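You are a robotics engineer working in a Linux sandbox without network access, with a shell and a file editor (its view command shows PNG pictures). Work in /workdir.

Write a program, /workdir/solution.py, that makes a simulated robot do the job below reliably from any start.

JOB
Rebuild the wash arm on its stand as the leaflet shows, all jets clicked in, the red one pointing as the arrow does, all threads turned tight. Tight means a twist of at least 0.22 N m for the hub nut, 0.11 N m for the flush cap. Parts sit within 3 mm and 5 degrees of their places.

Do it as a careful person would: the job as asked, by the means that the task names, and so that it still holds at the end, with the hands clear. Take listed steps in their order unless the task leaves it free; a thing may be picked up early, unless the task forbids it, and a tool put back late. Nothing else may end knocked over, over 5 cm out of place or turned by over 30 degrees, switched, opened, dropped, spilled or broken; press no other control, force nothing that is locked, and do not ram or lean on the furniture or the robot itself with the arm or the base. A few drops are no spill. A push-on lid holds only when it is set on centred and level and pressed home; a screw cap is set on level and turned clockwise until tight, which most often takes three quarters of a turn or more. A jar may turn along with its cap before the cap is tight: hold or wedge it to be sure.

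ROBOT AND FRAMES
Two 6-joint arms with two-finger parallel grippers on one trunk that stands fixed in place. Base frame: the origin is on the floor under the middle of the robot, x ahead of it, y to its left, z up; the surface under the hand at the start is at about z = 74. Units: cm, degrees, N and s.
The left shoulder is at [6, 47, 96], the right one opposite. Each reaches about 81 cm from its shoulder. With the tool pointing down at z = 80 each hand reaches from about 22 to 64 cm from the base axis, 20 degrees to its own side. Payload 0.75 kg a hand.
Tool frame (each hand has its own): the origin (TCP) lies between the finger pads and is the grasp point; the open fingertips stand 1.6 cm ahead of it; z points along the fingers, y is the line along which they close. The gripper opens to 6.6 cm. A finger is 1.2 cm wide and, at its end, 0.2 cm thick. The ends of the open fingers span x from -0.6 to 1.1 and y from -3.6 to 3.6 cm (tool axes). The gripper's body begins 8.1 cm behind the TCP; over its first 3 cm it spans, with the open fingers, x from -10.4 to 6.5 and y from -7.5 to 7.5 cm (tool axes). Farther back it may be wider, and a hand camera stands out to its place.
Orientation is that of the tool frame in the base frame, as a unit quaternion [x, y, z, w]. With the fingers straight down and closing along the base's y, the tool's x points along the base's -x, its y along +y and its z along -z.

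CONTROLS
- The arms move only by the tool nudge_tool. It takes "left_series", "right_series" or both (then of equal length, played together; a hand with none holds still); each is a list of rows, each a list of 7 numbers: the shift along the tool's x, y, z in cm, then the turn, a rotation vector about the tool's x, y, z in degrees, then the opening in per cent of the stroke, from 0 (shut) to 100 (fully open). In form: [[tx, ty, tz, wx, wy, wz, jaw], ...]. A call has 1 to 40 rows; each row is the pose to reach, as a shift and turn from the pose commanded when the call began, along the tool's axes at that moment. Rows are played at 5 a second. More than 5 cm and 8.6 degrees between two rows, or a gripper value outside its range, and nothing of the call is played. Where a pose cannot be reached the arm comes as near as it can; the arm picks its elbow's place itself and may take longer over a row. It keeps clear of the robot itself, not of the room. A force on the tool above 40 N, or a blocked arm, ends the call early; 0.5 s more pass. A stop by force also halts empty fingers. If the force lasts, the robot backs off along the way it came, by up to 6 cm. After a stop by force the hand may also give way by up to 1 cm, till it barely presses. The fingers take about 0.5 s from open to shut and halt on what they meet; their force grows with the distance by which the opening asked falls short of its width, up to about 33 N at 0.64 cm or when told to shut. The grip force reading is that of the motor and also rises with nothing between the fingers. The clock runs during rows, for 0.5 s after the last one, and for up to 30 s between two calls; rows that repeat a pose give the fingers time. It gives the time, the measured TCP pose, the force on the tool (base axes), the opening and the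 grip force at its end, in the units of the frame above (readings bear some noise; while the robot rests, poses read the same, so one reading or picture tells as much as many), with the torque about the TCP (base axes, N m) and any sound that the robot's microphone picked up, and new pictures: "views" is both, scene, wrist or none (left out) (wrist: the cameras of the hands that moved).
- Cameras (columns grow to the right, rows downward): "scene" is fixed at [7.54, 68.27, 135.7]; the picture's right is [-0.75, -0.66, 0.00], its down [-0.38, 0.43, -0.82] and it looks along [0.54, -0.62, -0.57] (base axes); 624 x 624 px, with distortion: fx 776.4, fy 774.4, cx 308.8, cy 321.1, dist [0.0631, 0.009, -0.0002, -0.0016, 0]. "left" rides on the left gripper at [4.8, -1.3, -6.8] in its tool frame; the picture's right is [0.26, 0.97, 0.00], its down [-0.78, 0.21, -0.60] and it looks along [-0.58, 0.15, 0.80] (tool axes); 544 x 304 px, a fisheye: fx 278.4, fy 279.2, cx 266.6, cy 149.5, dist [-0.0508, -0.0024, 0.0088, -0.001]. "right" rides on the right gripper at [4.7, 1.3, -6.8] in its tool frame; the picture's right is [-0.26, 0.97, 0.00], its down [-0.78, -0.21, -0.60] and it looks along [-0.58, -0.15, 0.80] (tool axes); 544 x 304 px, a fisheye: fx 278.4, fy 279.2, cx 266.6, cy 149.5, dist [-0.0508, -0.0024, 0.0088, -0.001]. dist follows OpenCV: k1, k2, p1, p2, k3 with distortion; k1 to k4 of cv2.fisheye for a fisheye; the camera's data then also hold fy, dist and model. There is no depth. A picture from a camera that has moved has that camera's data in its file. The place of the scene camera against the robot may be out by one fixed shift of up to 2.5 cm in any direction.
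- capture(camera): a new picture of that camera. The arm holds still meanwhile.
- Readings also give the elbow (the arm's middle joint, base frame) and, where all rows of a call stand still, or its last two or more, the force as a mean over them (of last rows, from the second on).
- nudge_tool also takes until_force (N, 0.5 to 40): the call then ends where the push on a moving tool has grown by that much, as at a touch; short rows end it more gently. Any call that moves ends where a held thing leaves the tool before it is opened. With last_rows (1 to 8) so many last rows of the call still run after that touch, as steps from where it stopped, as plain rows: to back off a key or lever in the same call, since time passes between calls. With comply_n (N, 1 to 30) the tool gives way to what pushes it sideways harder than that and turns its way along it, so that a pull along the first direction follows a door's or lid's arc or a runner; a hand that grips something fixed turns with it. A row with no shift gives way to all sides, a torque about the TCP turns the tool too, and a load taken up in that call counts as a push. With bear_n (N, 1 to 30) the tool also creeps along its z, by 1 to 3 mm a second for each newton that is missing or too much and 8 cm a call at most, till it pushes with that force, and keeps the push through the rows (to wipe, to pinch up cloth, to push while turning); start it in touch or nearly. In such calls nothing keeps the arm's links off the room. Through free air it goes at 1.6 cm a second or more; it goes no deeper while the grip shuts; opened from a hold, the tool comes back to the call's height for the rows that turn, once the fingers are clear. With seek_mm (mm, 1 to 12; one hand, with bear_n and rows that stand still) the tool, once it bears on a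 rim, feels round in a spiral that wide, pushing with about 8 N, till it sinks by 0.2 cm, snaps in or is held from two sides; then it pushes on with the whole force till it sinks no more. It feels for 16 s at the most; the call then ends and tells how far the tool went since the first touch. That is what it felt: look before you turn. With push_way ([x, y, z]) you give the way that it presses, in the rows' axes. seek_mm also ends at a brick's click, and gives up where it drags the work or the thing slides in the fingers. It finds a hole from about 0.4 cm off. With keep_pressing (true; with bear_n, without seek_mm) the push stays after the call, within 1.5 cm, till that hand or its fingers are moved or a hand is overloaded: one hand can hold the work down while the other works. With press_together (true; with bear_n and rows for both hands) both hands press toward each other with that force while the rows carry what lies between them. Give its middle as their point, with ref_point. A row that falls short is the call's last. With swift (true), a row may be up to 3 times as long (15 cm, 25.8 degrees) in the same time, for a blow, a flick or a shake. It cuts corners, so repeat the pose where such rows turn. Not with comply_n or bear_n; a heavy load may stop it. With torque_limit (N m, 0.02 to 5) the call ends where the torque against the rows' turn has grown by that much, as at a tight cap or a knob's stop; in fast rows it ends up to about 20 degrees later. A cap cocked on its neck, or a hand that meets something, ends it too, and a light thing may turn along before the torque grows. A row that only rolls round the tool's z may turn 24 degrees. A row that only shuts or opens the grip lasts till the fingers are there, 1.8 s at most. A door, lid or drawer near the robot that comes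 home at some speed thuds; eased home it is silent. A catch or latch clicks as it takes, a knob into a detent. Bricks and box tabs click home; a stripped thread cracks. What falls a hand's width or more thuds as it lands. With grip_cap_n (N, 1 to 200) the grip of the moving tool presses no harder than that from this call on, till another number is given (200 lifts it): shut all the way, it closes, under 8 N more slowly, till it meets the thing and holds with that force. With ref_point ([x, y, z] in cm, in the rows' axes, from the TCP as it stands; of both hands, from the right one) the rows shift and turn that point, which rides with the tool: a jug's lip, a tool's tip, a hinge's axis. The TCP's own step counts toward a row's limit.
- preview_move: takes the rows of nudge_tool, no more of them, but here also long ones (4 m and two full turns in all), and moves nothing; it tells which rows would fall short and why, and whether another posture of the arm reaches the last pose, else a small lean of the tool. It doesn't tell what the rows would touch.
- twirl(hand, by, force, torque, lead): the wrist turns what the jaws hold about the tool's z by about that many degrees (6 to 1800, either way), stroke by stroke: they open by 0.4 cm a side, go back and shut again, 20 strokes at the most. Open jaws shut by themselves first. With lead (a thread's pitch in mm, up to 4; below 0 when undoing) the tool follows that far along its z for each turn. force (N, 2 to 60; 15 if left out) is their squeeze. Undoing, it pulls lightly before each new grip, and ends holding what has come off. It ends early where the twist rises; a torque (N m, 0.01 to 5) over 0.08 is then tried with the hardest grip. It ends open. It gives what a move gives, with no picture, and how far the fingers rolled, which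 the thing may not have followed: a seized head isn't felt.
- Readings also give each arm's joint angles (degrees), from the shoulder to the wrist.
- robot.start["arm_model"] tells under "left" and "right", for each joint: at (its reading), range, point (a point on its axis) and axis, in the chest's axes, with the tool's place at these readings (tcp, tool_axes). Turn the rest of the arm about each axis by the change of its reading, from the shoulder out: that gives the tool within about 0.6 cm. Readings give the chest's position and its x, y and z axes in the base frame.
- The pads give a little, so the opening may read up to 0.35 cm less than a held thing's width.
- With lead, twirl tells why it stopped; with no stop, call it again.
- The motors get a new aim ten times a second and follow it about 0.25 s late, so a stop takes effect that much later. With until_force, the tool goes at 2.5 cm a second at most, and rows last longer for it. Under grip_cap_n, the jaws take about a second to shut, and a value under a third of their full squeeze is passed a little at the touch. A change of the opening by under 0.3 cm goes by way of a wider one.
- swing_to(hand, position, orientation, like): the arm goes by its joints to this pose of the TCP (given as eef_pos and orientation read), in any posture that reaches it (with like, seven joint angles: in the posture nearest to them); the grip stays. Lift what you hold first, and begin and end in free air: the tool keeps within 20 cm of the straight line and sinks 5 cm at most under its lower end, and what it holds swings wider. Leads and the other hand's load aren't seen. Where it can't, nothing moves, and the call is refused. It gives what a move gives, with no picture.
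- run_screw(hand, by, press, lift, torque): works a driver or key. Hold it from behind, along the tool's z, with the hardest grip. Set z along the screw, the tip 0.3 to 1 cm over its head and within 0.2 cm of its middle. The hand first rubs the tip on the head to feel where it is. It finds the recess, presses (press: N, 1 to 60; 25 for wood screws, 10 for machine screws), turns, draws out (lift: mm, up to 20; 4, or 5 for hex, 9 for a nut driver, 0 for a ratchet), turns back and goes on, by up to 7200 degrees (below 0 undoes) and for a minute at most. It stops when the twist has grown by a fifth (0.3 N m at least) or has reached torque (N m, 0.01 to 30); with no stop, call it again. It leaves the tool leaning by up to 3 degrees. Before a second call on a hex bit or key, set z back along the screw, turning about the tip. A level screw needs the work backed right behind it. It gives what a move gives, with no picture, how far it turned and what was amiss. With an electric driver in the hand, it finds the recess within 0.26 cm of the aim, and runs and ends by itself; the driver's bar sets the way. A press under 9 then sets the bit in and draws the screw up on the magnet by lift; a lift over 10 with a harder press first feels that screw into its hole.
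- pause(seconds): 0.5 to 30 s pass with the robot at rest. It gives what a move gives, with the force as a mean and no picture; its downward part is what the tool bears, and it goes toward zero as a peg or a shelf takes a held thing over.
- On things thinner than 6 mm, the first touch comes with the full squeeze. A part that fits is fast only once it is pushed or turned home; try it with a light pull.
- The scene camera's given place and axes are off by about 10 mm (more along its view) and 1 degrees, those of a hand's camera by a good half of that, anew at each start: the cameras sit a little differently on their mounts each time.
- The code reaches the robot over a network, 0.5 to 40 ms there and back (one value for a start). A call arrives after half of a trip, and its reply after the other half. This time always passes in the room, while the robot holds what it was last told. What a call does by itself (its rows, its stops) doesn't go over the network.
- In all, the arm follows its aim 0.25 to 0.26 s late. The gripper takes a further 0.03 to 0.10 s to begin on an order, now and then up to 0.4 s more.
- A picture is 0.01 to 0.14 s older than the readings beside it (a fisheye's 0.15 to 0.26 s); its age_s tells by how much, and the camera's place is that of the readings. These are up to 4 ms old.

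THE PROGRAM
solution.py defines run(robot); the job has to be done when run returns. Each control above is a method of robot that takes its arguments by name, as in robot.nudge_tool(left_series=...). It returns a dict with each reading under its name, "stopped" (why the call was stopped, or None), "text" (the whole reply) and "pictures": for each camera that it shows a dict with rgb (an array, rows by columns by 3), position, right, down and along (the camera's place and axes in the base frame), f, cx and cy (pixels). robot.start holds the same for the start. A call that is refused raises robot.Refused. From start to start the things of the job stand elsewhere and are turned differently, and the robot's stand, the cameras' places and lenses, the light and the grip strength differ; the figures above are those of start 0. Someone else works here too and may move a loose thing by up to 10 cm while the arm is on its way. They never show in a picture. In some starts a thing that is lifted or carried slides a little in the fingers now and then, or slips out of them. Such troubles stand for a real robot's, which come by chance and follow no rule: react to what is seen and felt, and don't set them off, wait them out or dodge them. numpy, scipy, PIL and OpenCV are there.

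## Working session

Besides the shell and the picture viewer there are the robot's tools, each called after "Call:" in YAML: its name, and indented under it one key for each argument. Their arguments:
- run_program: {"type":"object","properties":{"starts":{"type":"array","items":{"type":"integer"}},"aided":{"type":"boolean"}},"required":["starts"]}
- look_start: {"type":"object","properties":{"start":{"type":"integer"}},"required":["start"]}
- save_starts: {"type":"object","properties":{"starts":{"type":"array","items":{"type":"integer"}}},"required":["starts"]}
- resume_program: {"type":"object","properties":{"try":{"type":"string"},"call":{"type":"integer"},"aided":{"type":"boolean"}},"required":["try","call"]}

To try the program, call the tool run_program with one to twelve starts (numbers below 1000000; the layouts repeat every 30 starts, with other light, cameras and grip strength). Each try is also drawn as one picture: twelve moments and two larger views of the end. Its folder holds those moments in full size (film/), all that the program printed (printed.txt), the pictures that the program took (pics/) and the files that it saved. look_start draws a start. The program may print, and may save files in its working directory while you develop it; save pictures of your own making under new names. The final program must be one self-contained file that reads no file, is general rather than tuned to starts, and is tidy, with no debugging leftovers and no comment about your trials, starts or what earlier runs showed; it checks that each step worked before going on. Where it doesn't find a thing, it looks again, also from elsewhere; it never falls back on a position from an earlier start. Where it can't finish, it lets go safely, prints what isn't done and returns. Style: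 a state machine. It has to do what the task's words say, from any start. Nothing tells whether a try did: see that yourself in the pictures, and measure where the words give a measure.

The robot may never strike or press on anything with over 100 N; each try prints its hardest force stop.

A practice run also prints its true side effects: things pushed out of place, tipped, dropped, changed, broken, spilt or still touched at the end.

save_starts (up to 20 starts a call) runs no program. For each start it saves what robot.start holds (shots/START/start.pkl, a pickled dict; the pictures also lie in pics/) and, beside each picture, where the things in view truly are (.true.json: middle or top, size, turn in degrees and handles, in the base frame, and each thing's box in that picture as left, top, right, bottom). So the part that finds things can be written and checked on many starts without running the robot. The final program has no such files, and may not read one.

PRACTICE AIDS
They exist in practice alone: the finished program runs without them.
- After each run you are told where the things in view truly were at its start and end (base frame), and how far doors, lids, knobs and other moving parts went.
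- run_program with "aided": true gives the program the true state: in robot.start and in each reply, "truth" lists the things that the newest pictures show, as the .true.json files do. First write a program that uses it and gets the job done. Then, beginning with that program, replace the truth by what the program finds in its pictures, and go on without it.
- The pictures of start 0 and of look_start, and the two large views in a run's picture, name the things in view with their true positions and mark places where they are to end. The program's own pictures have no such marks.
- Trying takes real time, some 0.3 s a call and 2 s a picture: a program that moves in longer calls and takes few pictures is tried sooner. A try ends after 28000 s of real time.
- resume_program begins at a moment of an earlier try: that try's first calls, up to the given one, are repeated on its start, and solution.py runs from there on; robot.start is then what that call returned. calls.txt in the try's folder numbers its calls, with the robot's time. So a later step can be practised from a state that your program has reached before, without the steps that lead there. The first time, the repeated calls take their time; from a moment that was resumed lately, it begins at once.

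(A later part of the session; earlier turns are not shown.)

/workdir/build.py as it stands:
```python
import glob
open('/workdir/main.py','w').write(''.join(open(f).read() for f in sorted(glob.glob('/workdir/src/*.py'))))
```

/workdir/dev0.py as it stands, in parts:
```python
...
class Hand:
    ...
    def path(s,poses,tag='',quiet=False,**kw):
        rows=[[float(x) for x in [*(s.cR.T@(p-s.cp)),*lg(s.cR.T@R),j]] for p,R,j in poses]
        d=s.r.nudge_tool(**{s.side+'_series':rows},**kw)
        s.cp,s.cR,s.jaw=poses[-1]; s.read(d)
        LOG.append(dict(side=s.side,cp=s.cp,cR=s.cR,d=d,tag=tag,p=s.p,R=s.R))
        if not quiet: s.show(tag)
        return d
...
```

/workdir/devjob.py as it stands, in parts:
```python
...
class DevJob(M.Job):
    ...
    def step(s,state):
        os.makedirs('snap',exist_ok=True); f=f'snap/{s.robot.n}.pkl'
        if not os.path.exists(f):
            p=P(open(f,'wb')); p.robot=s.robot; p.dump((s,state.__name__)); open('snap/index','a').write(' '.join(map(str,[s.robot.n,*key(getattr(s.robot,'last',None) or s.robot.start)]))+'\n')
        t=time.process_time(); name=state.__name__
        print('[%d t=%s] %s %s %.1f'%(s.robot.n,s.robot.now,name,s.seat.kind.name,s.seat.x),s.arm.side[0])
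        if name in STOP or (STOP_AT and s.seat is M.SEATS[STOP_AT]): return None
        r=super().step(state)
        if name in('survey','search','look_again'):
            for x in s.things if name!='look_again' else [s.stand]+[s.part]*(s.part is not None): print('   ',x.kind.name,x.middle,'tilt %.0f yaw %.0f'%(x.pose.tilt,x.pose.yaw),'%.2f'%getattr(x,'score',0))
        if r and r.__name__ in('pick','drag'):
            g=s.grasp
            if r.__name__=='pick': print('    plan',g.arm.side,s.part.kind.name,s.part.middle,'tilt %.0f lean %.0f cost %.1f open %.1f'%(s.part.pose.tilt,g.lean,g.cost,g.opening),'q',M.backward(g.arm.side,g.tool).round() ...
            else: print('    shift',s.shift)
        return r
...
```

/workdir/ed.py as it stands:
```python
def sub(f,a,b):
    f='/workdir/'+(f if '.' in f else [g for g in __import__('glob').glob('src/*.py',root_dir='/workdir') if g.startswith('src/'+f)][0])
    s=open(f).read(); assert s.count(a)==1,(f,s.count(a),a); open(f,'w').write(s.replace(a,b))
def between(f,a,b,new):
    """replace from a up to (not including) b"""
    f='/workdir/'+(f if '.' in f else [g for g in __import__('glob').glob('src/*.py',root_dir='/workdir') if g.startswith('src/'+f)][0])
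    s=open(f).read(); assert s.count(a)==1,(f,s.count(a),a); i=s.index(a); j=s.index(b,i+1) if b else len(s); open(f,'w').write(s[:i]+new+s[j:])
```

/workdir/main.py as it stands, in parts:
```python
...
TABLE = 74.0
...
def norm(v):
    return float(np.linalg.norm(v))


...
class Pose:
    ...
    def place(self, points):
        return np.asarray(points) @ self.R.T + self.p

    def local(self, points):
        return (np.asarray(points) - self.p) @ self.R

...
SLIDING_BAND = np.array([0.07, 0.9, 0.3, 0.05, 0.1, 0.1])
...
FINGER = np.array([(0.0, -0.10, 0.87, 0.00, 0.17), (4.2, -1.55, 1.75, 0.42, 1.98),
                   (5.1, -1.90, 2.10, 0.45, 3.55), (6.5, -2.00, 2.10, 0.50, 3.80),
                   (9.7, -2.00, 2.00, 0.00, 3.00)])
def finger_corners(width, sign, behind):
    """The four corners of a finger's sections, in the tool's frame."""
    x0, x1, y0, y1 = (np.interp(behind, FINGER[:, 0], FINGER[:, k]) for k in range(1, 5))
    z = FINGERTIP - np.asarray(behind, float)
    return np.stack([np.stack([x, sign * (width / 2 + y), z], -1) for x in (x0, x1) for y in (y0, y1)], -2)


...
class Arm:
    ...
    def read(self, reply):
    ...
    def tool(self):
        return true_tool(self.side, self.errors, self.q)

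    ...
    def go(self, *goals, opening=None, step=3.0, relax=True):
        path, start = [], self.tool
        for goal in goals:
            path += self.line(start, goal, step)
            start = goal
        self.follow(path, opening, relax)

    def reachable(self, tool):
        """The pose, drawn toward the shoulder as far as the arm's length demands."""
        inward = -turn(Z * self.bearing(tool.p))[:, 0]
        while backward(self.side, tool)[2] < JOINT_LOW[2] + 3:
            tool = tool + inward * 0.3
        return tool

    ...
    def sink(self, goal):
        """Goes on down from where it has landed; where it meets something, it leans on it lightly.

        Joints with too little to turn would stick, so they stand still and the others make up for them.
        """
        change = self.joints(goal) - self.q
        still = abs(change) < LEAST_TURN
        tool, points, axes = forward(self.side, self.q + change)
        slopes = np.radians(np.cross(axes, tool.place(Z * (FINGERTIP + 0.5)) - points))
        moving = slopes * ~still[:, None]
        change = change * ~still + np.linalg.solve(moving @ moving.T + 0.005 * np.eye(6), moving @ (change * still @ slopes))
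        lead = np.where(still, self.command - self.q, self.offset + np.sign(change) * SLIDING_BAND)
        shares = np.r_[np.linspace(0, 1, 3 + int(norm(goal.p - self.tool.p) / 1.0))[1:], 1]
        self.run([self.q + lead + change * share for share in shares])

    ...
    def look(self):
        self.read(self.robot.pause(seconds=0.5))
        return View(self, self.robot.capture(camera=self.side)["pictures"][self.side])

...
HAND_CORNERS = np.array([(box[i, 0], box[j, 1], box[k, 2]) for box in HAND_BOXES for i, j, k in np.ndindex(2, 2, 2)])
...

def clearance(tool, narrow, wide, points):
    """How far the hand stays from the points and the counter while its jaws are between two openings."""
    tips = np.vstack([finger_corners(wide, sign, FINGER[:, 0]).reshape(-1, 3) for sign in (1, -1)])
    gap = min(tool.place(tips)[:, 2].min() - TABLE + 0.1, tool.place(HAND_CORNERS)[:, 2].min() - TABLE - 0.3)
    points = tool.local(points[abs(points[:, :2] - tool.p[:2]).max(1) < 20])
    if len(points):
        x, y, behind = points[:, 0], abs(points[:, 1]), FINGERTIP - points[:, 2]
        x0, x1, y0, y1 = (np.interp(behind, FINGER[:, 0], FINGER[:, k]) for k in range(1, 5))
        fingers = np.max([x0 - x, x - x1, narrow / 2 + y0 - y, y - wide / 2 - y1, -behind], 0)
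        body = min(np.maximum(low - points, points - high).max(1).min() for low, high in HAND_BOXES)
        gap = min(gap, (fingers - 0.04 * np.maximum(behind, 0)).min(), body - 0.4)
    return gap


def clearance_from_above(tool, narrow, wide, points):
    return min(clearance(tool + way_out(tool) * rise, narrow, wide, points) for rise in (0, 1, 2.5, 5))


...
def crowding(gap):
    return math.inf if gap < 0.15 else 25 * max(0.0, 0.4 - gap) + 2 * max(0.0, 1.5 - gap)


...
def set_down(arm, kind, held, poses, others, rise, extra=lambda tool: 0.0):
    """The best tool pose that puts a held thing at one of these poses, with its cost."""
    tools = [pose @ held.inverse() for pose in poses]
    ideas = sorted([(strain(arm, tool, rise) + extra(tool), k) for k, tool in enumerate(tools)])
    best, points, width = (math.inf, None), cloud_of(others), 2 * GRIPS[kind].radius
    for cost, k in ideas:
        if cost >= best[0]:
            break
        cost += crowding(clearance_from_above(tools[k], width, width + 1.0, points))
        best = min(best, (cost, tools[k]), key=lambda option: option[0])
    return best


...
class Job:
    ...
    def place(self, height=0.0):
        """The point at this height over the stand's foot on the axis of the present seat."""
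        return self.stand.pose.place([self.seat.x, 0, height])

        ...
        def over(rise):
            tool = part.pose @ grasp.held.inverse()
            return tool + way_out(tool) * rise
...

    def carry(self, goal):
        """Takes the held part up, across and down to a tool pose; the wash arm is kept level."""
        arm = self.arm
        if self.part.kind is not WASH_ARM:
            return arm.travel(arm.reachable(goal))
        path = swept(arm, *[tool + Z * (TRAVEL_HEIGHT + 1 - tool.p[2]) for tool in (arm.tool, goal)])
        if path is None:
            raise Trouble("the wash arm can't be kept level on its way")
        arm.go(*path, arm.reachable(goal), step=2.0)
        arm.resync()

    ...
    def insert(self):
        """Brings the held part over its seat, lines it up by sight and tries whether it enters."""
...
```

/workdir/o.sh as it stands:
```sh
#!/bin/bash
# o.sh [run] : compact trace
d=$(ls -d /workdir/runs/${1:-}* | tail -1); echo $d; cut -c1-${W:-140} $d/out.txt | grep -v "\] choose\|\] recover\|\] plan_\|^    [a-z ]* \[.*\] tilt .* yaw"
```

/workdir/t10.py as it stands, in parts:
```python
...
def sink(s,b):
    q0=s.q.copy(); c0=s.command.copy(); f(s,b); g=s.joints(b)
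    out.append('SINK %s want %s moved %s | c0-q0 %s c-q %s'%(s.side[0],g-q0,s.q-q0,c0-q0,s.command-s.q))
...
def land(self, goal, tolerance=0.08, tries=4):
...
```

```bash
cd /workdir; cat src/e_fit.py; cat src/b_camera.py; cat dev.py
```

```text
# ---------------------------------------------------------------- fitting shapes to pictures

# How far a thing may be from where it is thought to be: shifts along, and turns about, three axes.
LOOSE = (1.0, 1.0, 1.0, 20.0, 20.0, 20.0)
LEVEL = (1.0, 1.0, 0.01, 0.05, 0.05, 20.0)
VIEW_SLACK = np.array([0.02, 0.02, 0.02, 0.05, 0.05, 0.05])

Edges = namedtuple("Edges", "view thing points pixels normals weights")


class Thing:
    """A thing of some kind at its pose."""

    def __init__(self, kind, pose, spread=LOOSE):
        self.kind, self.pose = kind, pose
        self.expect(spread)

    def expect(self, spread, axes=np.eye(3), pivot=None):
        """Takes the present pose as the expected one for the fits to come."""
        self.expected, self.pivot = self.pose, self.kind.middle if pivot is None else pivot
        self.steps = np.kron(np.eye(2), axes.T) * np.array(spread)[:, None]
        self.sureness = np.linalg.inv(self.steps.T @ self.steps)

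    @property
    def middle(self):
        return self.pose.place(self.kind.middle)

    @property
    def axis(self):
        return self.pose.R[:, 2]

    @property
    def cloud(self):
        return self.pose.place(self.kind.cloud)

    def departure(self):
        return np.r_[self.pose.place(self.pivot) - self.expected.place(self.pivot),
                     turn_of(self.pose.R @ self.expected.R.T)]

    def move(self, step):
        self.pose = self.pose.turned(turn(step[3:]), self.pose.place(self.pivot)) + step[:3]

    def hides(self, points, eye):
        return self.kind.hides(self.pose.local(points), self.pose.local(eye))

    def shows_in(self, view):
        return view.sees(self.pose.place(self.kind.cloud[::len(self.kind.cloud) // 20])).any()

    def trace(self, view, scene=()):
        """The outline that the view should show, where no finger or other thing hides it."""
        points, tangents, outward, weights = self.kind.outline(self.pose.local(view.eye.p))
        world = self.pose.place([points, points + 0.01 * tangents, points + 0.01 * outward])
        pixels, ahead, outside = view.pixels(world)
        normals = (ahead - pixels)[:, ::-1] * [1, -1]
        normals /= np.linalg.norm(normals, axis=1)[:, None] + 1e-12
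        normals *= np.where((normals * (outside - pixels)).sum(1) < 0, -1, 1)[:, None]
        shown = within(view.free, pixels)
        for other in scene:
            if other is not self and shown.any():
                shown[shown] = ~other.hides(world[0][shown], view.eye.p)
        return Edges(view, self, points[shown], pixels[shown], normals[shown], weights[shown])


def search(image, pixels, normals, reach, sign=0):
    """The offset along each normal of a clear edge nearby, and how clear it is, from 0 to 1.

    In a picture any change of colour counts; in a mask only a fall (sign -1) or a rise (1).
    """
    offsets = np.arange(-reach - 1, reach + 1.01, 0.5)
    profile = sample(image, pixels[:, None] + offsets[:, None] * normals[:, None], cv2.INTER_CUBIC)
    change, offsets = profile[:, 2:] - profile[:, :-2], offsets[1:-1]
    if sign:
        strength = clear = np.maximum(sign * change, 0)
    else:
        strength = np.linalg.norm(change, axis=2)
        clear = strength / np.sqrt(abs(profile[:, 1:-1].mean(2)) + 10) / 6
    left, middle, right = strength[:, :-2], strength[:, 1:-1], strength[:, 2:]
    clear = clear[:, 1:-1] ** 2 / (clear[:, 1:-1] ** 2 + 0.05) * (middle >= np.maximum(left, right))
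    best = np.arange(len(pixels)), (clear * np.exp(-0.5 * (offsets[1:-1] / reach) ** 2)).argmax(1)
    peak = (left[best] - right[best]) / np.minimum(left[best] - 2 * middle[best] + right[best], -1e-6)
    return offsets[best[1] + 1] + 0.25 * np.clip(peak, -1, 1), clear[best]


def measure(edges, reach, by_colour=False):
    """Moves a traced outline on to the edges of the picture, or to those of the thing's colour."""
    if by_colour:
        image, sign, weights = edges.view.mask(edges.thing.kind.colour), -1, 1.0 * (edges.weights == 1)
    else:
        image, sign, weights = edges.view.rgb, 0, edges.weights
    offsets, clear = search(image, edges.pixels, edges.normals, reach, sign)
    return edges._replace(pixels=edges.pixels + offsets[:, None] * edges.normals, weights=weights * clear)


def misfit(edges, eye):
    """How many pixels each point is off its edge, the points, and how the misfit grows as they move."""
    world = edges.thing.pose.place(edges.points)
    moved = edges.view.lens.pixels(eye.local(world + 0.001 * np.vstack([0 * X, X, Y, Z])[:, None]))
    off = ((moved - edges.pixels) * edges.normals).sum(2)
    return off[0], world, (off[1:] - off[0]).T / 0.001


def rigid(slope, lever):
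    """From slopes per point to slopes per shift and turn of the whole."""
    return np.c_[slope, np.radians(np.cross(lever, slope))]


def robust(weights, off, noise):
    return weights / (noise ** 2 + off ** 2 / 2)


def settle(thing, found, noise):
    """Moves a thing so that it fits the edges found."""
    for _ in range(3):
        H, g = thing.sureness.copy(), thing.sureness @ thing.departure()
        for edges in found:
            off, world, slope = misfit(edges, edges.view.eye)
            J = rigid(slope, world - thing.pose.place(thing.pivot))
            weighted = J.T * robust(edges.weights, off, noise)
            H, g = H + weighted @ J, g + weighted @ off
        thing.move(-np.linalg.solve(H, g))


def traces(thing, views, scene=()):
    found = [thing.trace(view, scene) for view in views if thing.shows_in(view)]
    return [edges for edges in found if len(edges.points) > 3]


def fit(thing, views, reaches=(4, 2.5, 1.5), scene=(), by_colour=False):
    """Refines a thing's pose, seeking its edges ever nearer to where they should be."""
    for reach in reaches:
        settle(thing, [measure(edges, reach, by_colour) for edges in traces(thing, views, scene)], 0.2 + reach / 4)
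    return thing


def support(thing, views, scene=()):
    """The share of a thing's outline that the pictures bear out; with little in view it is low."""
    borne, total = 0.0, 8.0
    for edges in traces(thing, views, scene):
        offsets, clear = search(edges.view.rgb, edges.pixels, edges.normals, 2.0)
        borne += edges.weights @ (clear * np.exp(-0.5 * (offsets / 0.8) ** 2))
        total += edges.weights.sum()
    return borne / total


def refit(thing, views, scene):
    """Fits a thing from its expected pose and from poses round that; keeps the best fit and gives its support."""
    fits = []
    for step in np.r_[np.zeros((1, 6)), 1.5 * thing.steps, -1.5 * thing.steps]:
        if not step.any() or norm(step[:3]) + norm(step[3:]) * thing.kind.high[0] / 40 > 0.17:
            thing.pose = thing.expected
            thing.move(step)
            score = support(fit(thing, views, (6, 3.5, 2, 1.5), scene), views, scene)
            fits.append((score - 0.005 * thing.departure() @ thing.sureness @ thing.departure(), score, thing.pose))
    _, score, thing.pose = max(fits, key=lambda result: result[0])
    return score


def adjust(found, noise):
    """Solves for the arms' errors together with the poses of the things that the edges belong to."""
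    views = list(dict.fromkeys(edges.view for edges in found))
    arms = list(dict.fromkeys(view.arm for view in views))
    things = list(dict.fromkeys(edges.thing for edges in found))
    sizes = [len(ERROR_SPREAD)] * len(arms) + [6] * (len(views) + len(things))
    at = dict(zip(arms + views + things, np.split(np.arange(sum(sizes)), np.cumsum(sizes))))
    slopes, slack = {view: view.slopes() for view in views}, {view: np.zeros(6) for view in views}
    for _ in range(4):
        priors = ([(arm.sureness, arm.errors - arm.expected) for arm in arms]
                  + [(np.diag(VIEW_SLACK ** -2.0), slack[view]) for view in views]
                  + [(thing.sureness, thing.departure()) for thing in things])
        H, g = block_diag(*[S for S, _ in priors]), np.concatenate([S @ off for S, off in priors])
        eyes = {view: view.camera(view.arm.errors) for view in views}
        for edges in found:
            view, thing = edges.view, edges.thing
            eye = Pose(eyes[view].p + slack[view][:3], turn(slack[view][3:]) @ eyes[view].R)
            off, world, slope = misfit(edges, eye)
            by_view = -rigid(slope, world - eye.p)
            J = np.c_[by_view @ slopes[view], by_view, rigid(slope, world - thing.pose.place(thing.pivot))]
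            weighted, k = J.T * robust(edges.weights, off, noise), np.r_[at[view.arm], at[view], at[thing]]
            H[np.ix_(k, k)] += weighted @ J
            g[k] += weighted @ off
        step = -np.linalg.solve(H, g)
        for arm in arms:
            arm.errors = arm.errors + step[at[arm]]
        for view in views:
            slack[view] += step[at[view]]
        for thing in things:
            thing.move(step[at[thing]])


def calibrate(things, views, reaches, by_colour=False):
    """Refines the arms' errors and the things' poses together."""
    for reach in reaches:
        adjust([measure(edges, reach, by_colour) for thing in things for edges in traces(thing, views, things)],
               0.4 + reach / 4)
        for view in views:
            view.refresh()


# ---------------------------------------------------------------- first calibration

def finger_edges(view, mount):
    """Points on the clear edges of the fingers' ends, with their normals in the picture."""
    points, normals = [], []
    for sign in (1, -1):
        corners = finger_corners(view.width, sign, np.linspace(0.25, 2.6, 10))
        tip = finger_corners(view.width, sign, 0.0)
        lines = [corners[:, 3]]
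        if sign * mount.p[1] < view.width / 2 - 0.9:
            lines += [corners[:, 0], np.linspace(tip[0], tip[2], 7)[1:-1]]
        inside = view.lens.pixels(mount.local(corners[4].mean(0)))
        for line in lines:
            pixels = view.lens.pixels(mount.local(line))
            across = np.gradient(pixels, axis=0)[:, ::-1] * [1, -1]
            points.append(line)
            normals.append(across / np.linalg.norm(across, axis=1)[:, None] * np.sign(((pixels - inside) * across).sum()))
    return np.vstack(points), np.vstack(normals)


def calibrate_mount(arm, views):
    """Finds the camera's place on the hand from the outline of the fingers."""
    mount, lens = camera_mount(arm.side), views[0].lens
    wide = [view for view in views if view.width > STROKE - 0.3]
    mean = cv2.GaussianBlur(np.mean([np.minimum(view.rgb.mean(2), 110) for view in wide], 0), (0, 0), 3.5)
    points, normals = finger_edges(wide[0], mount)
    shifts = (np.array(list(np.ndindex(25, 25, 25))) - 12) * 0.15
    pixels = lens.pixels(mount.local(points - shifts[:, None]))
    rise = sample(mean, pixels + 3 * normals) - sample(mean, pixels - 3 * normals)
    arm.errors[EYE_SHIFT] = shifts[np.minimum(rise, 35).sum(1).argmax()]
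    own = slice(EYE_SHIFT.start, EYE_TURN.stop)
    for reach in (8, 5, 3, 2, 2):
        mount, H = camera_mount(arm.side, arm.errors), np.diag(ERROR_SPREAD[own] ** -2.0)
        g = H @ arm.errors[own]
        for view in views:
            points, normals = finger_edges(view, mount)
            pixels = lens.pixels(mount.local(points))
            offsets, clear = search(view.rgb.mean(2) / 100, pixels, normals, reach, 1)
            slope = ((lens.pixels(mount.local(points + 0.001 * np.eye(3)[:, None])) - pixels) * normals).sum(2).T / 0.001
            J = -rigid(slope, points - mount.p)
            weighted = J.T * robust(clear, offsets, 0.2 + reach / 4) / (len(wide) if view in wide else 2)
            H, g = H + weighted @ J, g - weighted @ offsets
        arm.errors[own] -= np.linalg.solve(H, g)
    arm.expected[own], arm.sureness[own, own] = arm.errors[own], H
    for view in views:
        view.refresh()


def spots(view):
    """The colour and the pixel of each whole patch that has the size of a small part on the counter."""
    found = []
    for colour, least, most in (("blue", 1.2, 4.5), ("red", 0.4, 4.5), ("yellow", 4.5, 13.0), ("dark", 4.0, 9.0)):
        mask = (view.mask(colour) > 0.5) & view.free
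        for contour in cv2.findContours(mask.astype(np.uint8), cv2.RETR_EXTERNAL, cv2.CHAIN_APPROX_NONE)[0]:
            m = cv2.moments(cv2.convexHull(contour))
            if m["m00"] < 25 or not view.free[contour[:, 0, 1] + [[-1], [1], [0], [0]],
                                              contour[:, 0, 0] + [[0], [0], [-1], [1]]].all():
                continue
            pixel = np.array([m["m10"], m["m01"]]) / m["m00"]
            down = -view.rays(pixel)[2]
            area = m["m00"] * ((view.eye.p[2] - TABLE - 1.3) / max(down, 0.1) / view.lens.f[0]) ** 2
            if least < area < most and down > 0.5:
                found.append((colour, pixel))
    return found


def calibrate_roughly(views):
    """Finds the errors of the arms that bring each part's patches in all pictures to one place."""
    arms, count = list(dict.fromkeys(view.arm for view in views)), len(ERROR_SPREAD)
    seen = [(view, colour, pixel) for view in views for colour, pixel in spots(view)]
    pairs = np.array([(i, j) for i, a in enumerate(seen) for j, b in enumerate(seen[:i])
                      if a[1] == b[1] and a[0] is not b[0]]).reshape(-1, 2)
    sureness = block_diag(*[arm.sureness for arm in arms])

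    def on_counter():
        """Each patch's place on the counter, and how that shifts with the errors."""
        places, slopes = np.zeros((len(seen), 2)), np.zeros((len(seen), 2, len(sureness)))
        moves = {view: view.slopes() for view in views}
        for k, (view, _, pixel) in enumerate(seen):
            ray = view.rays(pixel)
            way = ray * (TABLE + 1.3 - view.eye.p[2]) / ray[2]
            first = count * arms.index(view.arm)
            places[k] = (view.eye.p + way)[:2]
            slopes[k, :, first:first + count] = rigid(np.c_[np.eye(2), -ray[:2] / ray[2]], way) @ moves[view]
        return places[pairs[:, 0]] - places[pairs[:, 1]], slopes[pairs[:, 0]] - slopes[pairs[:, 1]]

    def agreement(gaps, width):
        return np.exp(-0.5 * (gaps ** 2).sum(-1) / width ** 2)

    def descend(step, widths):
        off = np.concatenate([arm.errors - arm.expected for arm in arms])
        for width in widths:
            weights = np.repeat(agreement(gaps + slopes @ step, width), 2) / 2 / max(width, 0.4) ** 2
            J = slopes.reshape(-1, len(step))
            step = -np.linalg.solve(sureness + (J.T * weights) @ J, sureness @ off + (J.T * weights) @ gaps.ravel())
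        return agreement(gaps + slopes @ step, 0.6).sum() - 0.1 * (off + step) @ sureness @ (off + step), step

    def apply(step):
        for k, arm in enumerate(arms):
            arm.errors = arm.errors + step[k * count:(k + 1) * count]
        for view in views:
            view.refresh()

    gaps, slopes = on_counter()
    draws = np.random.default_rng(0).multivariate_normal(np.zeros(len(sureness)), np.linalg.inv(sureness), 60)
    apply(max((descend(draw, np.geomspace(2.5, 0.5, 12)) for draw in draws), key=lambda result: result[0])[1])
    gaps, slopes = on_counter()
    apply(descend(np.zeros(len(sureness)), np.geomspace(0.8, 0.4, 6))[1])


# ---------------------------------------------------------------- fingers and pictures

FINGERTIP, PAD_MIDDLE = 1.57, 0.35
# Sections of a finger: distance behind the tip, from x, to x, from y, to y (beyond half the opening).
FINGER = np.array([(0.0, -0.10, 0.87, 0.00, 0.17), (4.2, -1.55, 1.75, 0.42, 1.98),
                   (5.1, -1.90, 2.10, 0.45, 3.55), (6.5, -2.00, 2.10, 0.50, 3.80),
                   (9.7, -2.00, 2.00, 0.00, 3.00)])


def finger_corners(width, sign, behind):
    """The four corners of a finger's sections, in the tool's frame."""
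    x0, x1, y0, y1 = (np.interp(behind, FINGER[:, 0], FINGER[:, k]) for k in range(1, 5))
    z = FINGERTIP - np.asarray(behind, float)
    return np.stack([np.stack([x, sign * (width / 2 + y), z], -1) for x in (x0, x1) for y in (y0, y1)], -2)


class Lens:
    """A fisheye lens."""

    def __init__(self, picture):
        self.f = np.array([picture["f"], picture["fy"]])
        self.centre = np.array([picture["cx"], picture["cy"]])
        self.series = np.r_[picture["dist"][3::-1], 1.0]

    def pixels(self, points):
        r = np.hypot(points[..., 0], points[..., 1]) + 1e-12
        t = np.arctan2(r, points[..., 2])
        t2, (a, b, c, d, _) = t * t, self.series
        scale = t * (1 + t2 * (d + t2 * (c + t2 * (b + t2 * a)))) / r
        return points[..., :2] * scale[..., None] * self.f + self.centre

    def rays(self, pixels):
        xy = (np.asarray(pixels, float) - self.centre) / self.f
        r = np.hypot(xy[..., 0], xy[..., 1]) + 1e-12
        t = r
        for _ in range(8):
            t = r / np.polyval(self.series, t * t)
        return np.concatenate([xy * (np.sin(t) / r)[..., None], np.cos(t)[..., None]], -1)


def fill_hull(mask, pixels, value=1):
    hull = cv2.convexHull(np.round(np.clip(pixels, -2000, 2000) * 8).astype(np.int32))
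    cv2.fillConvexPoly(mask, hull, value, cv2.LINE_8, 3)


def grow(mask, by):
    disc = cv2.getStructuringElement(cv2.MORPH_ELLIPSE, (2 * by + 1, 2 * by + 1))
    return cv2.dilate(mask.astype(np.uint8), disc) > 0


def sample(image, pixels, how=cv2.INTER_LINEAR):
    """The image's values at an array of pixels of shape (rows, columns, 2)."""
    return cv2.remap(image, pixels.astype(np.float32), None, how, borderMode=cv2.BORDER_REPLICATE)


def within(mask, pixels):
    """Whether each pixel lies on the mask; those off the picture don't."""
    u = np.round(pixels).astype(int)
    on = (u >= 0).all(-1) & (u[..., 0] < mask.shape[1]) & (u[..., 1] < mask.shape[0])
    u[~on] = 0
    return on & mask[u[..., 1], u[..., 0]]


def ramp(values, low, high):
    return np.clip((values - low) / (high - low), 0, 1)


# A colour's direction in the plane of (red - green, green - blue), and the strengths between which it sets in.
COLOURS = {"blue": (-0.45, -0.89, 0.28, 0.37), "navy": (-0.45, -0.89, 0.08, 0.14), "green": (-0.83, 0.55, 0.15, 0.3),
           "red": (1.0, 0.02, 0.18, 0.34), "yellow": (0.32, 0.95, 0.18, 0.36)}


class View:
    """A hand camera's picture, with the joint readings that it was taken at."""

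    def __init__(self, arm, picture):
        self.arm, self.width, self.lens = arm, arm.width, Lens(picture)
        self.rgb, self.masks = picture["rgb"].astype(np.float32), {}
        u, _, v = np.linalg.svd(np.array([picture["right"], picture["down"], picture["along"]]).T)
        self.q = backward(arm.side, Pose(picture["position"], u @ v) @ camera_mount(arm.side).inverse())
        self.refresh()

    def camera(self, errors):
        return true_tool(self.arm.side, errors, self.q) @ camera_mount(self.arm.side, errors)

    def refresh(self):
        """Works out the camera's pose and the free part of the picture from the arm's calibration."""
        mount = camera_mount(self.arm.side, self.arm.errors)
        self.tool = true_tool(self.arm.side, self.arm.errors, self.q)
        self.eye = self.tool @ mount
        fingers = np.zeros(self.rgb.shape[:2], np.uint8)
        for sign in (1, -1):
            corners = finger_corners(self.width, sign, np.arange(0, 9.7, 0.6))
            corners = np.concatenate([corners, (corners[:, :2] + corners[:, 2:]) / 2], 1)
            sections = self.lens.pixels(mount.local(corners))
            for a, b in zip(sections, sections[1:]):
                fill_hull(fingers, np.r_[a, b])
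        rows, columns = np.indices(fingers.shape)
        radius = np.hypot(columns - self.lens.centre[0], rows - self.lens.centre[1]) / self.lens.f[0]
        self.free = ~grow(fingers, 3) & (radius < 0.96)
        self.free[:3] = self.free[-3:] = self.free[:, :3] = self.free[:, -3:] = False

    def pixels(self, points):
        return self.lens.pixels(self.eye.local(points))

    def rays(self, pixels):
        return self.lens.rays(pixels) @ self.eye.R.T

    def sees(self, points):
        return within(self.free, self.pixels(points))

    def slopes(self):
        """How the camera shifts and turns with each of the arm's errors."""
        moved = [self.camera(self.arm.errors + 0.01 * e) for e in np.eye(len(ERROR_SPREAD))]
        return np.array([np.r_[m.p - self.eye.p, turn_of(m.R @ self.eye.R.T)] for m in moved]).T / 0.01

    def mask(self, colour):
        """How surely each pixel has this colour, from 0 to 1."""
        if colour not in self.masks:
            self.masks[colour] = (self.darkness() if colour == "dark" else self.tint(colour)).astype(np.float32)
        return self.masks[colour]

    def tint(self, colour):
        some = self.rgb[::6, ::6].reshape(-1, 3)
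        grey = some[(some.min(1) > 60) & (some.max(1) < 220) & (np.ptp(some, axis=1) < 0.2 * some.max(1))]
        cast = np.median(np.vstack([grey / grey.mean(1)[:, None], np.ones((30, 3))]), 0)
        r, g, b = cv2.split(cv2.GaussianBlur(self.rgb, (0, 0), 0.6) / cast.astype(np.float32))
        level = np.maximum(np.maximum(r, g), b) + 10
        u, v, low, high = COLOURS[colour]
        along, across = (u * (r - g) + v * (g - b)) / level, (v * (r - g) - u * (g - b)) / level
        return ramp(along, low, high) * (abs(across) < 0.05 + 0.35 * along)

    def darkness(self):
        """Small patches that are much darker than what lies round them, and have no colour."""
        smooth = cv2.GaussianBlur(self.rgb, (0, 0), 0.6)
        level = smooth.max(2)
        size = int(4.0 * self.lens.f[0] / max(self.eye.p[2] - TABLE - 2, 8)) | 1
        ground = cv2.morphologyEx(level, cv2.MORPH_CLOSE, np.ones((size, size), np.uint8))
        ground = np.minimum(np.maximum(ground, 80), 170)
        return ramp(1 - level / ground, 0.15, 0.35) * (level - smooth.min(2) < 8 + 0.15 * level)
"""dev only: logging wrapper"""
import pickle, contextlib, traceback, time, sys, numpy as np
class Logged:
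    def __init__(s, robot):
        s._r=robot; s.start=robot.start; s.Refused=robot.Refused; s.log=[('start',{},robot.start)]; s.last=robot.start; s.n=0; s.now=0
    def __getattr__(s,name):
        f=getattr(s._r,name)
        def g(**k):
            r=f(**k); s.n+=1; s.log.append((name,k,r)); s.last=r if 'left_eef_pos' in r else s.last; s.now=r.get('time',s.now)
            for l in r.get('text','').splitlines():
                if l.startswith('heard'): print('    ',l)
            return r
        return g
    def dump(s): pickle.dump(s.log,open('log.pkl','wb'))
def wrapped(fn):
    def run(robot):
        R=Logged(robot); t=time.process_time()
        with open('out.txt','w',buffering=1) as f, contextlib.redirect_stdout(f):
            try: fn(R)
            except Exception: traceback.print_exc(file=f)
            print('cpu',round(time.process_time()-t,1),'calls',R.n,'time',R.last.get('time'))
        R.dump()
    return run
```

```bash
cd /workdir; ./o.sh 023_start36 | tail -60
```

```text
    #336 stand 0.62 d [0.01 0.02 0.  ] z 74.07 dyaw 0.0 tilt 0.1
    sink miss [-0.06 -0.05  0.09]
[337 t=581.0] screw hub nut 0.0 r
    play {'torque_limit': 0.12} None q6 150 Tz 0.04 w 3.23 [30.56 -3.76 84.44]
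    grip 4.64 -> 4.62 [30.55 -3.78 84.45] 
    grip 0.00 -> 3.30 [30.31 -3.54 84.7 ] 
    play {'torque_limit': 0.12} None q6 149 Tz 0.13 w 3.30 [30.52 -3.63 84.52]
    grip 4.64 -> 4.68 [30.51 -3.65 84.53] 
    grip 0.00 -> 3.24 [30.32 -3.51 84.57] 
    play {'torque_limit': 0.12} None q6 149 Tz 0.08 w 3.23 [30.55 -3.63 84.41]
    grip 4.64 -> 4.64 [30.56 -3.65 84.41] 
    grip 0.00 -> 3.17 [30.11 -3.64 84.42] 
    play {'torque_limit': 0.12} None q6 149 Tz 0.02 w 3.17 [30.57 -3.88 84.25]
    grip 4.64 -> 4.68 [30.57 -3.9  84.26] 
    grip 0.00 -> 3.25 [30.35 -3.51 84.34] 
    play {'torque_limit': 0.12} None q6 149 Tz 0.08 w 3.24 [30.56 -3.62 84.2 ]
    grip 4.64 -> 4.65 [30.56 -3.63 84.21] 
    grip 0.00 -> 3.29 [30.24 -3.56 84.15] 
    play {'torque_limit': 0.12} None q6 149 Tz 0.08 w 3.29 [30.55 -3.7  83.99]
    grip 4.64 -> 4.67 [30.55 -3.71 84.  ] 
    grip 0.00 -> 3.13 [30.17 -3.65 83.96] 
    play {'torque_limit': 0.12} None q6 149 Tz 0.06 w 3.13 [30.57 -3.85 83.79]
    grip 4.64 -> 4.65 [30.57 -3.89 83.81] 
    grip 0.00 -> 3.28 [30.31 -3.53 83.97] 
    play {'torque_limit': 0.12} stopped in row 12 (right hand): the torque grew by the amount asked; the commanded pose is now the measured 
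    step q6 -71.4 Tz 0.18 w 3.24
    step q6 -68.4 Tz 0.12 w 3.24
    step q6 -65.6 Tz 0.19 w 3.24
    step q6 -63.1 Tz 0.25 w 3.24
    step q6 -60.1 Tz 0.27 w 3.24
    step q6 -57.2 Tz 0.29 w 3.22
    step q6 -53.4 Tz 0.16 w 3.19
    step q6 -51.2 Tz 0.27 w 3.15
    step q6 -48.8 Tz 0.38 w 3.15
    step q6 -46.1 Tz 0.43 w 3.15
    grip 4.24 -> 4.30 [30.46 -3.08 84.01] 
[394 t=785.5] check hub nut 0.0 r
    #397 stand 0.74 d [-0.01 -0.04  0.1 ] z 74.10 dyaw -0.0 tilt 0.1
    offsets hub nut 0 [ 0.07 -0.1   1.18  0.04  0.64]
    plan right flush cap [ 58.57 -16.88  75.02] tilt 0 lean 10 cost 5.2 open 4.3 q [ 28.  60.  50.   6.  62. 146.] put_down True cpu 3.1
[397 t=788.9] pick flush cap -14.3 r
    #400 part 0.67/0.76 d [-0.04 -0.02  0.06] tilt 0.3
    land n2 miss [-0.07 -0.01 -0.04]
    #405 part 0.58/0.70 d [0.02 0.02 0.03] tilt 0.2
    sink miss [0.38 0.18 0.45]
    grip 0.00 -> 2.59 [ 58.06 -17.47  75.68] 
    #410 held 0.61 [ 0.65 -0.    1.67] d [ 0.17 -0.   -0.04] [ 1.  -1.4  0.2]
[410 t=813.5] put_down flush cap -14.3 r
flush cap, put_down: there is no place for the flush cap
[412 t=819.2] put_down flush cap -14.3 r
flush cap, put_down: there is no place for the flush cap
[414 t=822.0] put_down flush cap -14.3 r
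flush cap, put_down: there is no place for the flush cap
[416 t=824.7] put_down flush cap -14.3 r
flush cap, put_down: there is no place for the flush cap
[416 t=824.7] give_up flush cap -14.3 r
Not done: flush cap, flush cap, spray jet, spray jet, spray jet, spray jet, spray jet, drive jet
[416 t=824.7] finish flush cap -14.3 r
     heard: thud
cpu 16.1 calls 417 time 831.5
```

```bash
cd /workdir; cat t10.py; cat replay.py; ls runs | tail -8
```

```text
from replay import *
import sys, io, contextlib
f=M.Arm.sink; out=[]
def sink(s,b):
    q0=s.q.copy(); c0=s.command.copy(); f(s,b); g=s.joints(b)
    out.append('SINK %s want %s moved %s | c0-q0 %s c-q %s'%(s.side[0],g-q0,s.q-q0,c0-q0,s.command-s.q))
M.Arm.sink=sink
def land(self, goal, tolerance=0.08, tries=4):
        for attempt in range(tries):
            q, way, run_up = self.descent(goal)
            self.run(run_up + [q + self.offset + way * M.SLIDING_BAND] * 2)
            out.append('  land %d way %s c-q %s miss %s'%(attempt,''.join('+-'[int(w<0)] for w in way),self.command-self.q,q-self.q))
            self.offset = self.offset + np.clip(q - self.q, -1, 1) * (0.6 if attempt else 0.9)
            miss = goal.p - self.tool.p
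            if M.norm(miss[:2]) < tolerance and abs(miss[2]) < 1.8 * tolerance:
                break
M.Arm.land=land
with contextlib.redirect_stdout(io.StringIO()):
    replay('023_start36',224,411)
print('\n'.join(out))
"""dev only: rerun a logged try offline from a snapshot"""
import devjob as D, main as M, pickle, glob, os, numpy as np
class Done(BaseException): pass
class Replay:
    class Refused(Exception): pass
    def __init__(s,run,n):
        s.dir=glob.glob(f'/workdir/runs/{run}')[-1]; s.log=pickle.load(open(s.dir+'/log.pkl','rb')); s.base=min(int(f[:-4]) for f in os.listdir(s.dir+'/snap') if f!='index'); s.n=n; s.now=0; s.end=s.base+len(s.log)-1; s.start=s.last=s.log[0][2]
    def __getattr__(s,name):
        def g(**k):
            if s.n>=s.end: raise Done()
            s.n+=1; a,b,r=s.log[s.n-s.base]
            if a!=name: print('DIVERGED',s.n,a,name); raise Done()
            s.now=r.get('time',s.now); return r
        return g
def snaps(run): return sorted(int(f[:-4]) for f in os.listdir(glob.glob(f'/workdir/runs/{run}')[-1]+'/snap') if f!='index')
def job_at(run,n):
    R=Replay(run,n); job,name=D.load(f'{R.dir}/snap/{n}.pkl',R); job.PICS=False; return job,name
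def replay(run,n,end=None):
    job,name=job_at(run,n); state=getattr(job,name); os.chdir('/tmp')
    if end: job.robot.end=end
    try:
        while state: state=job.step(state)
    except Done: pass
    return job
018_start36
019_start30
019_start32
019_start36
020_start36
021_start36
022_start36
023_start36
```

```bash
cd /workdir; export OMP_NUM_THREADS=1 OPENBLAS_NUM_THREADS=1; python3 t10.py | cut -c1-200 | tail -50; python3 - <<'E'
import pickle,os,glob
for d in sorted(glob.glob('/workdir/runs/02*')):
    fs=[os.path.getmtime(f) for f in glob.glob(d+'/snap/*.pkl')]
    print(d,len(fs),round(max(fs)-min(fs)),open(d+'/out.txt').read().splitlines()[-1],open(d+'/out.txt').read().splitlines()[1][:30])
E
```

```text
  land 0 way ++++-+ c-q [-0.05  0.06 -0.31  0.2  -0.19 -0.09] miss [-0.08  0.21 -0.7   0.1   0.39 -0.14]
  land 1 way ++++-+ c-q [ 0.    0.3  -0.57  0.44 -0.07  0.18] miss [ 0.04  0.26 -0.33  0.25  0.16  0.25]
  land 2 way ++++-+ c-q [ 0.04  0.09 -0.12  0.44 -0.2  -0.19] miss [ 0.05 -0.1   0.32  0.1  -0.07 -0.26]
  land 3 way ++++-+ c-q [-0.02  0.09  0.05  0.29 -0.4   0.1 ] miss [-0.03 -0.04  0.3  -0.12 -0.22  0.18]
SINK l want [-0.14  0.71  0.67  0.13 -1.61  0.9 ] moved [-0.01  0.68  0.56 -0.09 -1.32  0.76] | c0-q0 [-0.03  0.11 -0.05  0.28 -0.31  0.09] c-q [-0.02  0.47 -0.62  0.37  0.04  0.17]
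  land 0 way ++++-+ c-q [ 0.11  0.05  0.1   0.33 -0.36  0.17] miss [ 0.06  0.02 -0.11  0.21  0.09  0.09]
  land 1 way ++++-+ c-q [ 0.01 -0.2   0.6   0.2  -0.78  0.14] miss [-0.1  -0.24  0.49 -0.11 -0.41 -0.02]
  land 2 way ++++-+ c-q [ 0.02 -0.51  0.86  0.13 -0.83  0.06] miss [-0.03 -0.41  0.46 -0.11 -0.21 -0.09]
  land 3 way ++++-+ c-q [-0.04 -0.    0.22  0.3  -0.53 -0.07] miss [-0.07  0.34 -0.46  0.13  0.21 -0.17]
  land 0 way ++++-+ c-q [-0.07 -0.58  1.2   0.15 -0.95 -0.06] miss [-0.05 -0.44  0.79 -0.1  -0.33 -0.06]
  land 1 way ++++-+ c-q [ 0.1  -0.05  0.5   0.23 -0.76 -0.03] miss [ 0.16  0.48 -0.62  0.06  0.15  0.03]
  land 2 way ++++-+ c-q [ 0.09  0.05  0.27  0.18 -0.54  0.01] miss [ 0.05  0.29 -0.47 -0.02  0.28  0.05]
  land 3 way ++++-+ c-q [ 0.07  0.31 -0.1   0.25 -0.46  0.48] miss [-0.    0.38 -0.56  0.06  0.19  0.49]
  land 0 way ++++-+ c-q [ 0.04  0.46 -0.54  0.21 -0.09  0.14] miss [-0.03  0.3  -0.66 -0.01  0.45 -0.15]
  land 1 way ++++-+ c-q [ 0.03 -0.04  0.41  0.37 -0.62  0.32] miss [-0.01 -0.47  0.88  0.16 -0.49  0.16]
  land 2 way ++++-+ c-q [-0.05  0.08 -0.02  0.21 -0.27 -0.09] miss [-0.08 -0.07 -0.08 -0.09  0.16 -0.34]
  land 3 way ++++-+ c-q [ 0.08 -0.06  0.76  0.24 -0.83 -0.01] miss [ 0.1  -0.17  0.75 -0.01 -0.5  -0.06]
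  land 0 way ++++-+ c-q [ 0.19 -0.18  0.62  0.07 -0.76  0.26] miss [ 0.14 -0.19  0.16 -0.18 -0.13  0.25]
  land 1 way ++++-+ c-q [ 0.07  0.07 -0.03  0.15 -0.24  0.11] miss [-0.1   0.23 -0.64  0.07  0.51 -0.12]
  land 2 way ++++-+ c-q [ 0.07 -0.13  0.52  0.11 -0.61 -0.02] miss [-0.05 -0.1   0.3  -0.01 -0.17 -0.19]
  land 3 way ++++-+ c-q [-0.08  0.09 -0.01  0.11 -0.45  0.23] miss [-0.16  0.18 -0.42 -0.01  0.1   0.18]
SINK l want [-0.22  0.72  0.3   0.11 -1.21  0.13] moved [-0.08  0.75 -0.14  0.01 -0.77  0.  ] | c0-q0 [-0.08  0.1  -0.09  0.11 -0.38  0.23] c-q [-0.    0.15  0.05  0.1  -0.66  0.22]
  land 0 way +++--+ c-q [ 0.16 -0.14  0.03  0.08 -0.36  0.34] miss [ 0.11 -0.14 -0.24  0.11  0.13  0.23]
  land 1 way +++--+ c-q [ 0.23  0.1  -0.02 -0.14 -0.34  0.63] miss [ 0.08  0.23 -0.07 -0.21  0.04  0.31]
  land 2 way +++--+ c-q [ 0.19 -0.25  0.04 -0.03 -0.27  0.41] miss [-0.   -0.26  0.03  0.03  0.08 -0.1 ]
  land 3 way +++--+ c-q [ 0.04  0.13 -0.23  0.06 -0.36  0.02] miss [-0.16  0.27 -0.26  0.1  -0.05 -0.43]
SINK l want [ 0.06  1.91 -0.01 -0.68 -2.01  0.35] moved [ 0.06  2.03  0.01 -0.78 -1.74  0.25] | c0-q0 [ 0.04  0.13 -0.28  0.06 -0.31  0.02] c-q [-0.02 -0.11 -0.29  0.3  -0.63 -0.23]
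  land 0 way ++---+ c-q [ 0.11 -0.06 -0.19 -0.18 -0.9   0.47] miss [ 0.03 -0.06  0.21 -0.15 -0.44  0.35]
SINK l want [ 0.04  0.61  0.17 -0.2  -1.06  0.45] moved [ 0.13  0.59 -0.4  -0.49 -0.41  0.94] | c0-q0 [ 0.11 -0.06 -0.19 -0.18 -0.9   0.47] c-q [-0.02  0.04  0.2   0.31 -1.34 -0.06]
  land 0 way ++++-+ c-q [-0.04  0.22 -0.2   0.46  0.13 -0.09] miss [-0.11  0.2  -0.44  0.38  0.56 -0.19]
SINK r want [-0.16  1.8  -0.23  0.65 -1.41 -0.54] moved [ 0.01  1.96 -0.09  0.18 -1.22 -0.44] | c0-q0 [-0.05  0.24 -0.31  0.46  0.23 -0.1 ] c-q [-0.06 -0.07 -0.22  0.47 -0.35 -0.37]
  land 0 way ++++-+ c-q [-0.02  0.1  -0.01  0.68 -0.14 -0.1 ] miss [-0.07  0.05 -0.19  0.54  0.22 -0.16]
  land 1 way ++++-+ c-q [ 0.04  0.21 -0.05  0.71 -0.21 -0.19] miss [ 0.05  0.11 -0.06  0.09 -0.05 -0.1 ]
  land 2 way ++++-+ c-q [ 0.13  0.4  -0.54  0.39  0.42  0.32] miss [ 0.11  0.23 -0.51 -0.28  0.61  0.47]
  land 0 way ++++-+ c-q [ 0.09  0.14 -0.04  0.32 -0.18  0.33] miss [ 0.01 -0.17  0.29 -0.19 -0.36  0.2 ]
  land 1 way ++++-+ c-q [ 0.08  0.57 -0.64  0.66  0.27  0.31] miss [-0.01  0.42 -0.56  0.32  0.41 -0.  ]
  land 2 way ++++-+ c-q [ 0.06  0.23 -0.19  0.59  0.07  0.13] miss [-0.03 -0.17  0.22  0.07 -0.03 -0.18]
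  land 3 way ++++-+ c-q [ 0.11  0.21 -0.21  0.29 -0.04  0.1 ] miss [ 0.04 -0.09  0.07 -0.28 -0.13 -0.1 ]
  land 0 way ++++-+ c-q [ 0.02  0.07 -0.07  0.6  -0.02 -0.05] miss [-0.07 -0.18  0.17  0.2  -0.03 -0.2 ]
  land 1 way ++++-+ c-q [ 0.14  0.12 -0.21  0.33  0.27  0.16] miss [ 0.11  0.03 -0.12 -0.25  0.29  0.2 ]
SINK r want [ 0.15  0.76  0.52 -0.32 -1.21  0.29] moved [ 0.03  0.63  0.04 -0.08 -0.59  0.04] | c0-q0 [ 0.17  0.08 -0.21  0.25  0.22  0.23] c-q [ 0.15  0.52 -0.25  0.33  0.16  0.19]
  land 0 way ++++-+ c-q [ 0.05  0.37 -0.31  0.34  0.22  0.28] miss [-0.04  0.31 -0.38  0.1   0.39  0.19]
SINK r want [-0.14  1.21 -0.11  0.39 -0.66 -0.07] moved [-0.06  1.29 -0.05  0.1  -0.99 -0.12] | c0-q0 [ 0.01  0.33 -0.31  0.43  0.17  0.22] c-q [ 0.07  0.2  -0.26  0.33  0.38  0.34]
  land 0 way ++++-- c-q [-0.06  0.15  0.59 -0.52 -0.19  0.23] miss [-0.12  0.06  0.43 -0.64  0.14  0.29]
  land 1 way ++++-- c-q [ 0.05 -0.17  1.24 -0.68 -0.74  0.37] miss [ 0.1  -0.31  0.69 -0.23 -0.54  0.17]
SINK r want [ 0.1   1.86 -0.14 -0.11 -1.54 -0.1 ] moved [ 0.1   2.1   0.17 -0.11 -1.02  0.02] | c0-q0 [ 0.05 -0.24  1.33 -0.67 -0.86  0.35] c-q [-0.05 -0.35  1.15 -0.56 -1.15  0.33]Traceback (most recent call last):
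  File "<stdin>", line 4, in <module>
ValueError: max() iterable argument is empty
```

```bash
cd /workdir; cat > /tmp/e1.py <<'E'
import sys; sys.path.insert(0,'/workdir')
from ed import *
sub('g','''def clearance(tool, narrow, wide, points):
    """How far the hand stays from the points and the counter while its jaws are between two openings."""
    tips = np.vstack([finger_corners(wide, sign, FINGER[:, 0]).reshape(-1, 3) for sign in (1, -1)])
    gap = min(tool.place(tips)[:, 2].min() - TABLE + 0.1, tool.place(HAND_CORNERS)[:, 2].min() - TABLE - 0.3)
    points''','''def over_counter(tool, opening):
    """How far the hand stays over the counter."""
    tips = np.vstack([finger_corners(opening, sign, FINGER[:, 0]).reshape(-1, 3) for sign in (1, -1)])
    return min(tool.place(tips)[:, 2].min() - TABLE + 0.1, tool.place(HAND_CORNERS)[:, 2].min() - TABLE - 0.3)


def clearance(tool, narrow, wide, points):
    """How far the hand stays from the points and the counter while its jaws are between two openings."""
    gap = over_counter(tool, wide)
    points''')
sub('g','''        cost += crowding(clearance_from_above(tools[k], width, width + 1.0, points))
''','''        short = np.clip(0.2 - over_counter(tools[k], width + 1.0), 0, 0.5)
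        cost += 40 * short + crowding(clearance_from_above(tools[k] + Z * short, width, width + 1.0, points))
''')
sub('c','(0.6 if attempt else 0.9)','(0.35 if attempt else 0.7)')
sub('c','lead = np.where(still, self.command - self.q, self.offset + np.sign(change) * SLIDING_BAND)',
 'lead = np.where(still, (self.command - self.q + self.offset) / 2, self.offset + np.sign(change) * SLIDING_BAND)')
between('h','''        for _ in range(3):
            arm.land(over(rise))''','''    def carry''','''        for attempt in range(4):
            arm.land(over(rise), 0.12, 3)
            if attempt < 2:
                see(arm.look())
            if attempt or norm((over(rise).p - arm.tool.p)[:2]) < 0.2:
                arm.sink(over(0))
                if (abs(arm.tool.local(over(0).p)) < (0.25, 0.35, 0.22)).all() or attempt == 3:
                    break
                arm.go(arm.reachable(over(rise + 0.5)), step=1.0)

''')
sub('devjob.py',"print('[%d t=%s] %s %s %.1f'%(s.robot.n,s.robot.now,name,s.seat.kind.name,s.seat.x),s.arm.side[0])","print('[%d t=%s] %s %s %.1f'%(s.robot.n,s.robot.now,name,s.seat.kind.name,s.seat.x),s.arm.side[0],time.strftime('%H:%M:%S'))")
E
python3 /tmp/e1.py; python3 build.py
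```

```text
(no output)
```

Call:
resume_program:
  try: "023_start36"
  call: 397

```text
start 36: the program ran to its end; ended at 777 s after 0 calls; force stops 0; side effects: none; picture: runs/024_start36/film.png
truly, at the start (base frame, cm): service stand middle [41.7, 1.8, 78.7], turned -68.0 degrees; bearing bush middle [59.8, 1.2, 75.5], turned 66.0 degrees; wash arm middle [57.3, 30.5, 77.1], turned 4.0 degrees; thrust washer middle [54.5, 16.4, 74.4], turned -32.0 degrees; hub nut middle [60.3, 15.1, 75.0], turned 169.0 degrees; flush cap middle [58.6, -16.9, 75.1], turned 116.0 degrees; flush cap middle [59.2, -24.6, 75.9], turned 24.0 degrees; spray jet middle [59.6, -9.6, 75.4], turned -51.0 degrees; spray jet middle [35.4, -25.0, 75.4], turned 13.0 degrees; spray jet middle [41.3, -17.8, 75.4], turned -81.0 degrees; spray jet middle [57.8, -43.2, 75.4], turned 117.0 degrees; spray jet middle [64.8, 5.3, 75.4], turned 16.0 degrees; drive jet middle [36.3, -14.9, 75.4], turned -128.0 degrees; jet board middle [52.0, -31.0, 74.9], turned -90.0 degrees; arm board middle [56.7, 33.6, 74.7], turned -92.0 degrees
truly, at the end (base frame, cm): service stand middle [30.5, -3.6, 78.7], turned -67.0 degrees; bearing bush middle [30.5, -3.6, 78.9], turned 52.0 degrees; wash arm middle [30.5, -3.6, 80.0], turned -67.0 degrees; thrust washer middle [30.5, -3.7, 81.5], turned -70.0 degrees; hub nut middle [30.5, -3.6, 83.0], turned 141.0 degrees; flush cap middle [58.6, -16.9, 75.1], turned 116.0 degrees; flush cap middle [59.2, -24.6, 75.9], turned 24.0 degrees; spray jet middle [59.6, -9.6, 75.4], turned -51.0 degrees; spray jet middle [35.4, -25.0, 75.4], turned 13.0 degrees; spray jet middle [41.3, -17.8, 75.4], turned -81.0 degrees; spray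 jet middle [57.8, -43.2, 75.4], turned 117.0 degrees; spray jet middle [64.8, 5.3, 75.4], turned 16.0 degrees; drive jet middle [28.0, -23.1, 75.4], turned 0.0 degrees; jet board middle [52.0, -31.0, 74.9], turned -90.0 degrees; arm board middle [56.7, 33.6, 74.7], turned -92.0 degrees
```

```bash
cd /workdir; W=150 ./o.sh | head -230
```

```text
/workdir/runs/024_start36
resume /workdir/runs/023_start36/snap/397.pkl 2.9239999999999915
Traceback (most recent call last):
  File "/workdir/dev.py", line 19, in run
    try: fn(R)
         ~~^^^
  File "/workdir/devjob.py", line 95, in run
    d,_,path=min(L); print('resume',path,d); assert d<.5; robot.n=int(os.path.basename(path)[:-4]); job,name=load(path,robot); state=getattr(job,name)
                                                    ^^^^
AssertionError
cpu 0.0 calls 0 time 777.5
```

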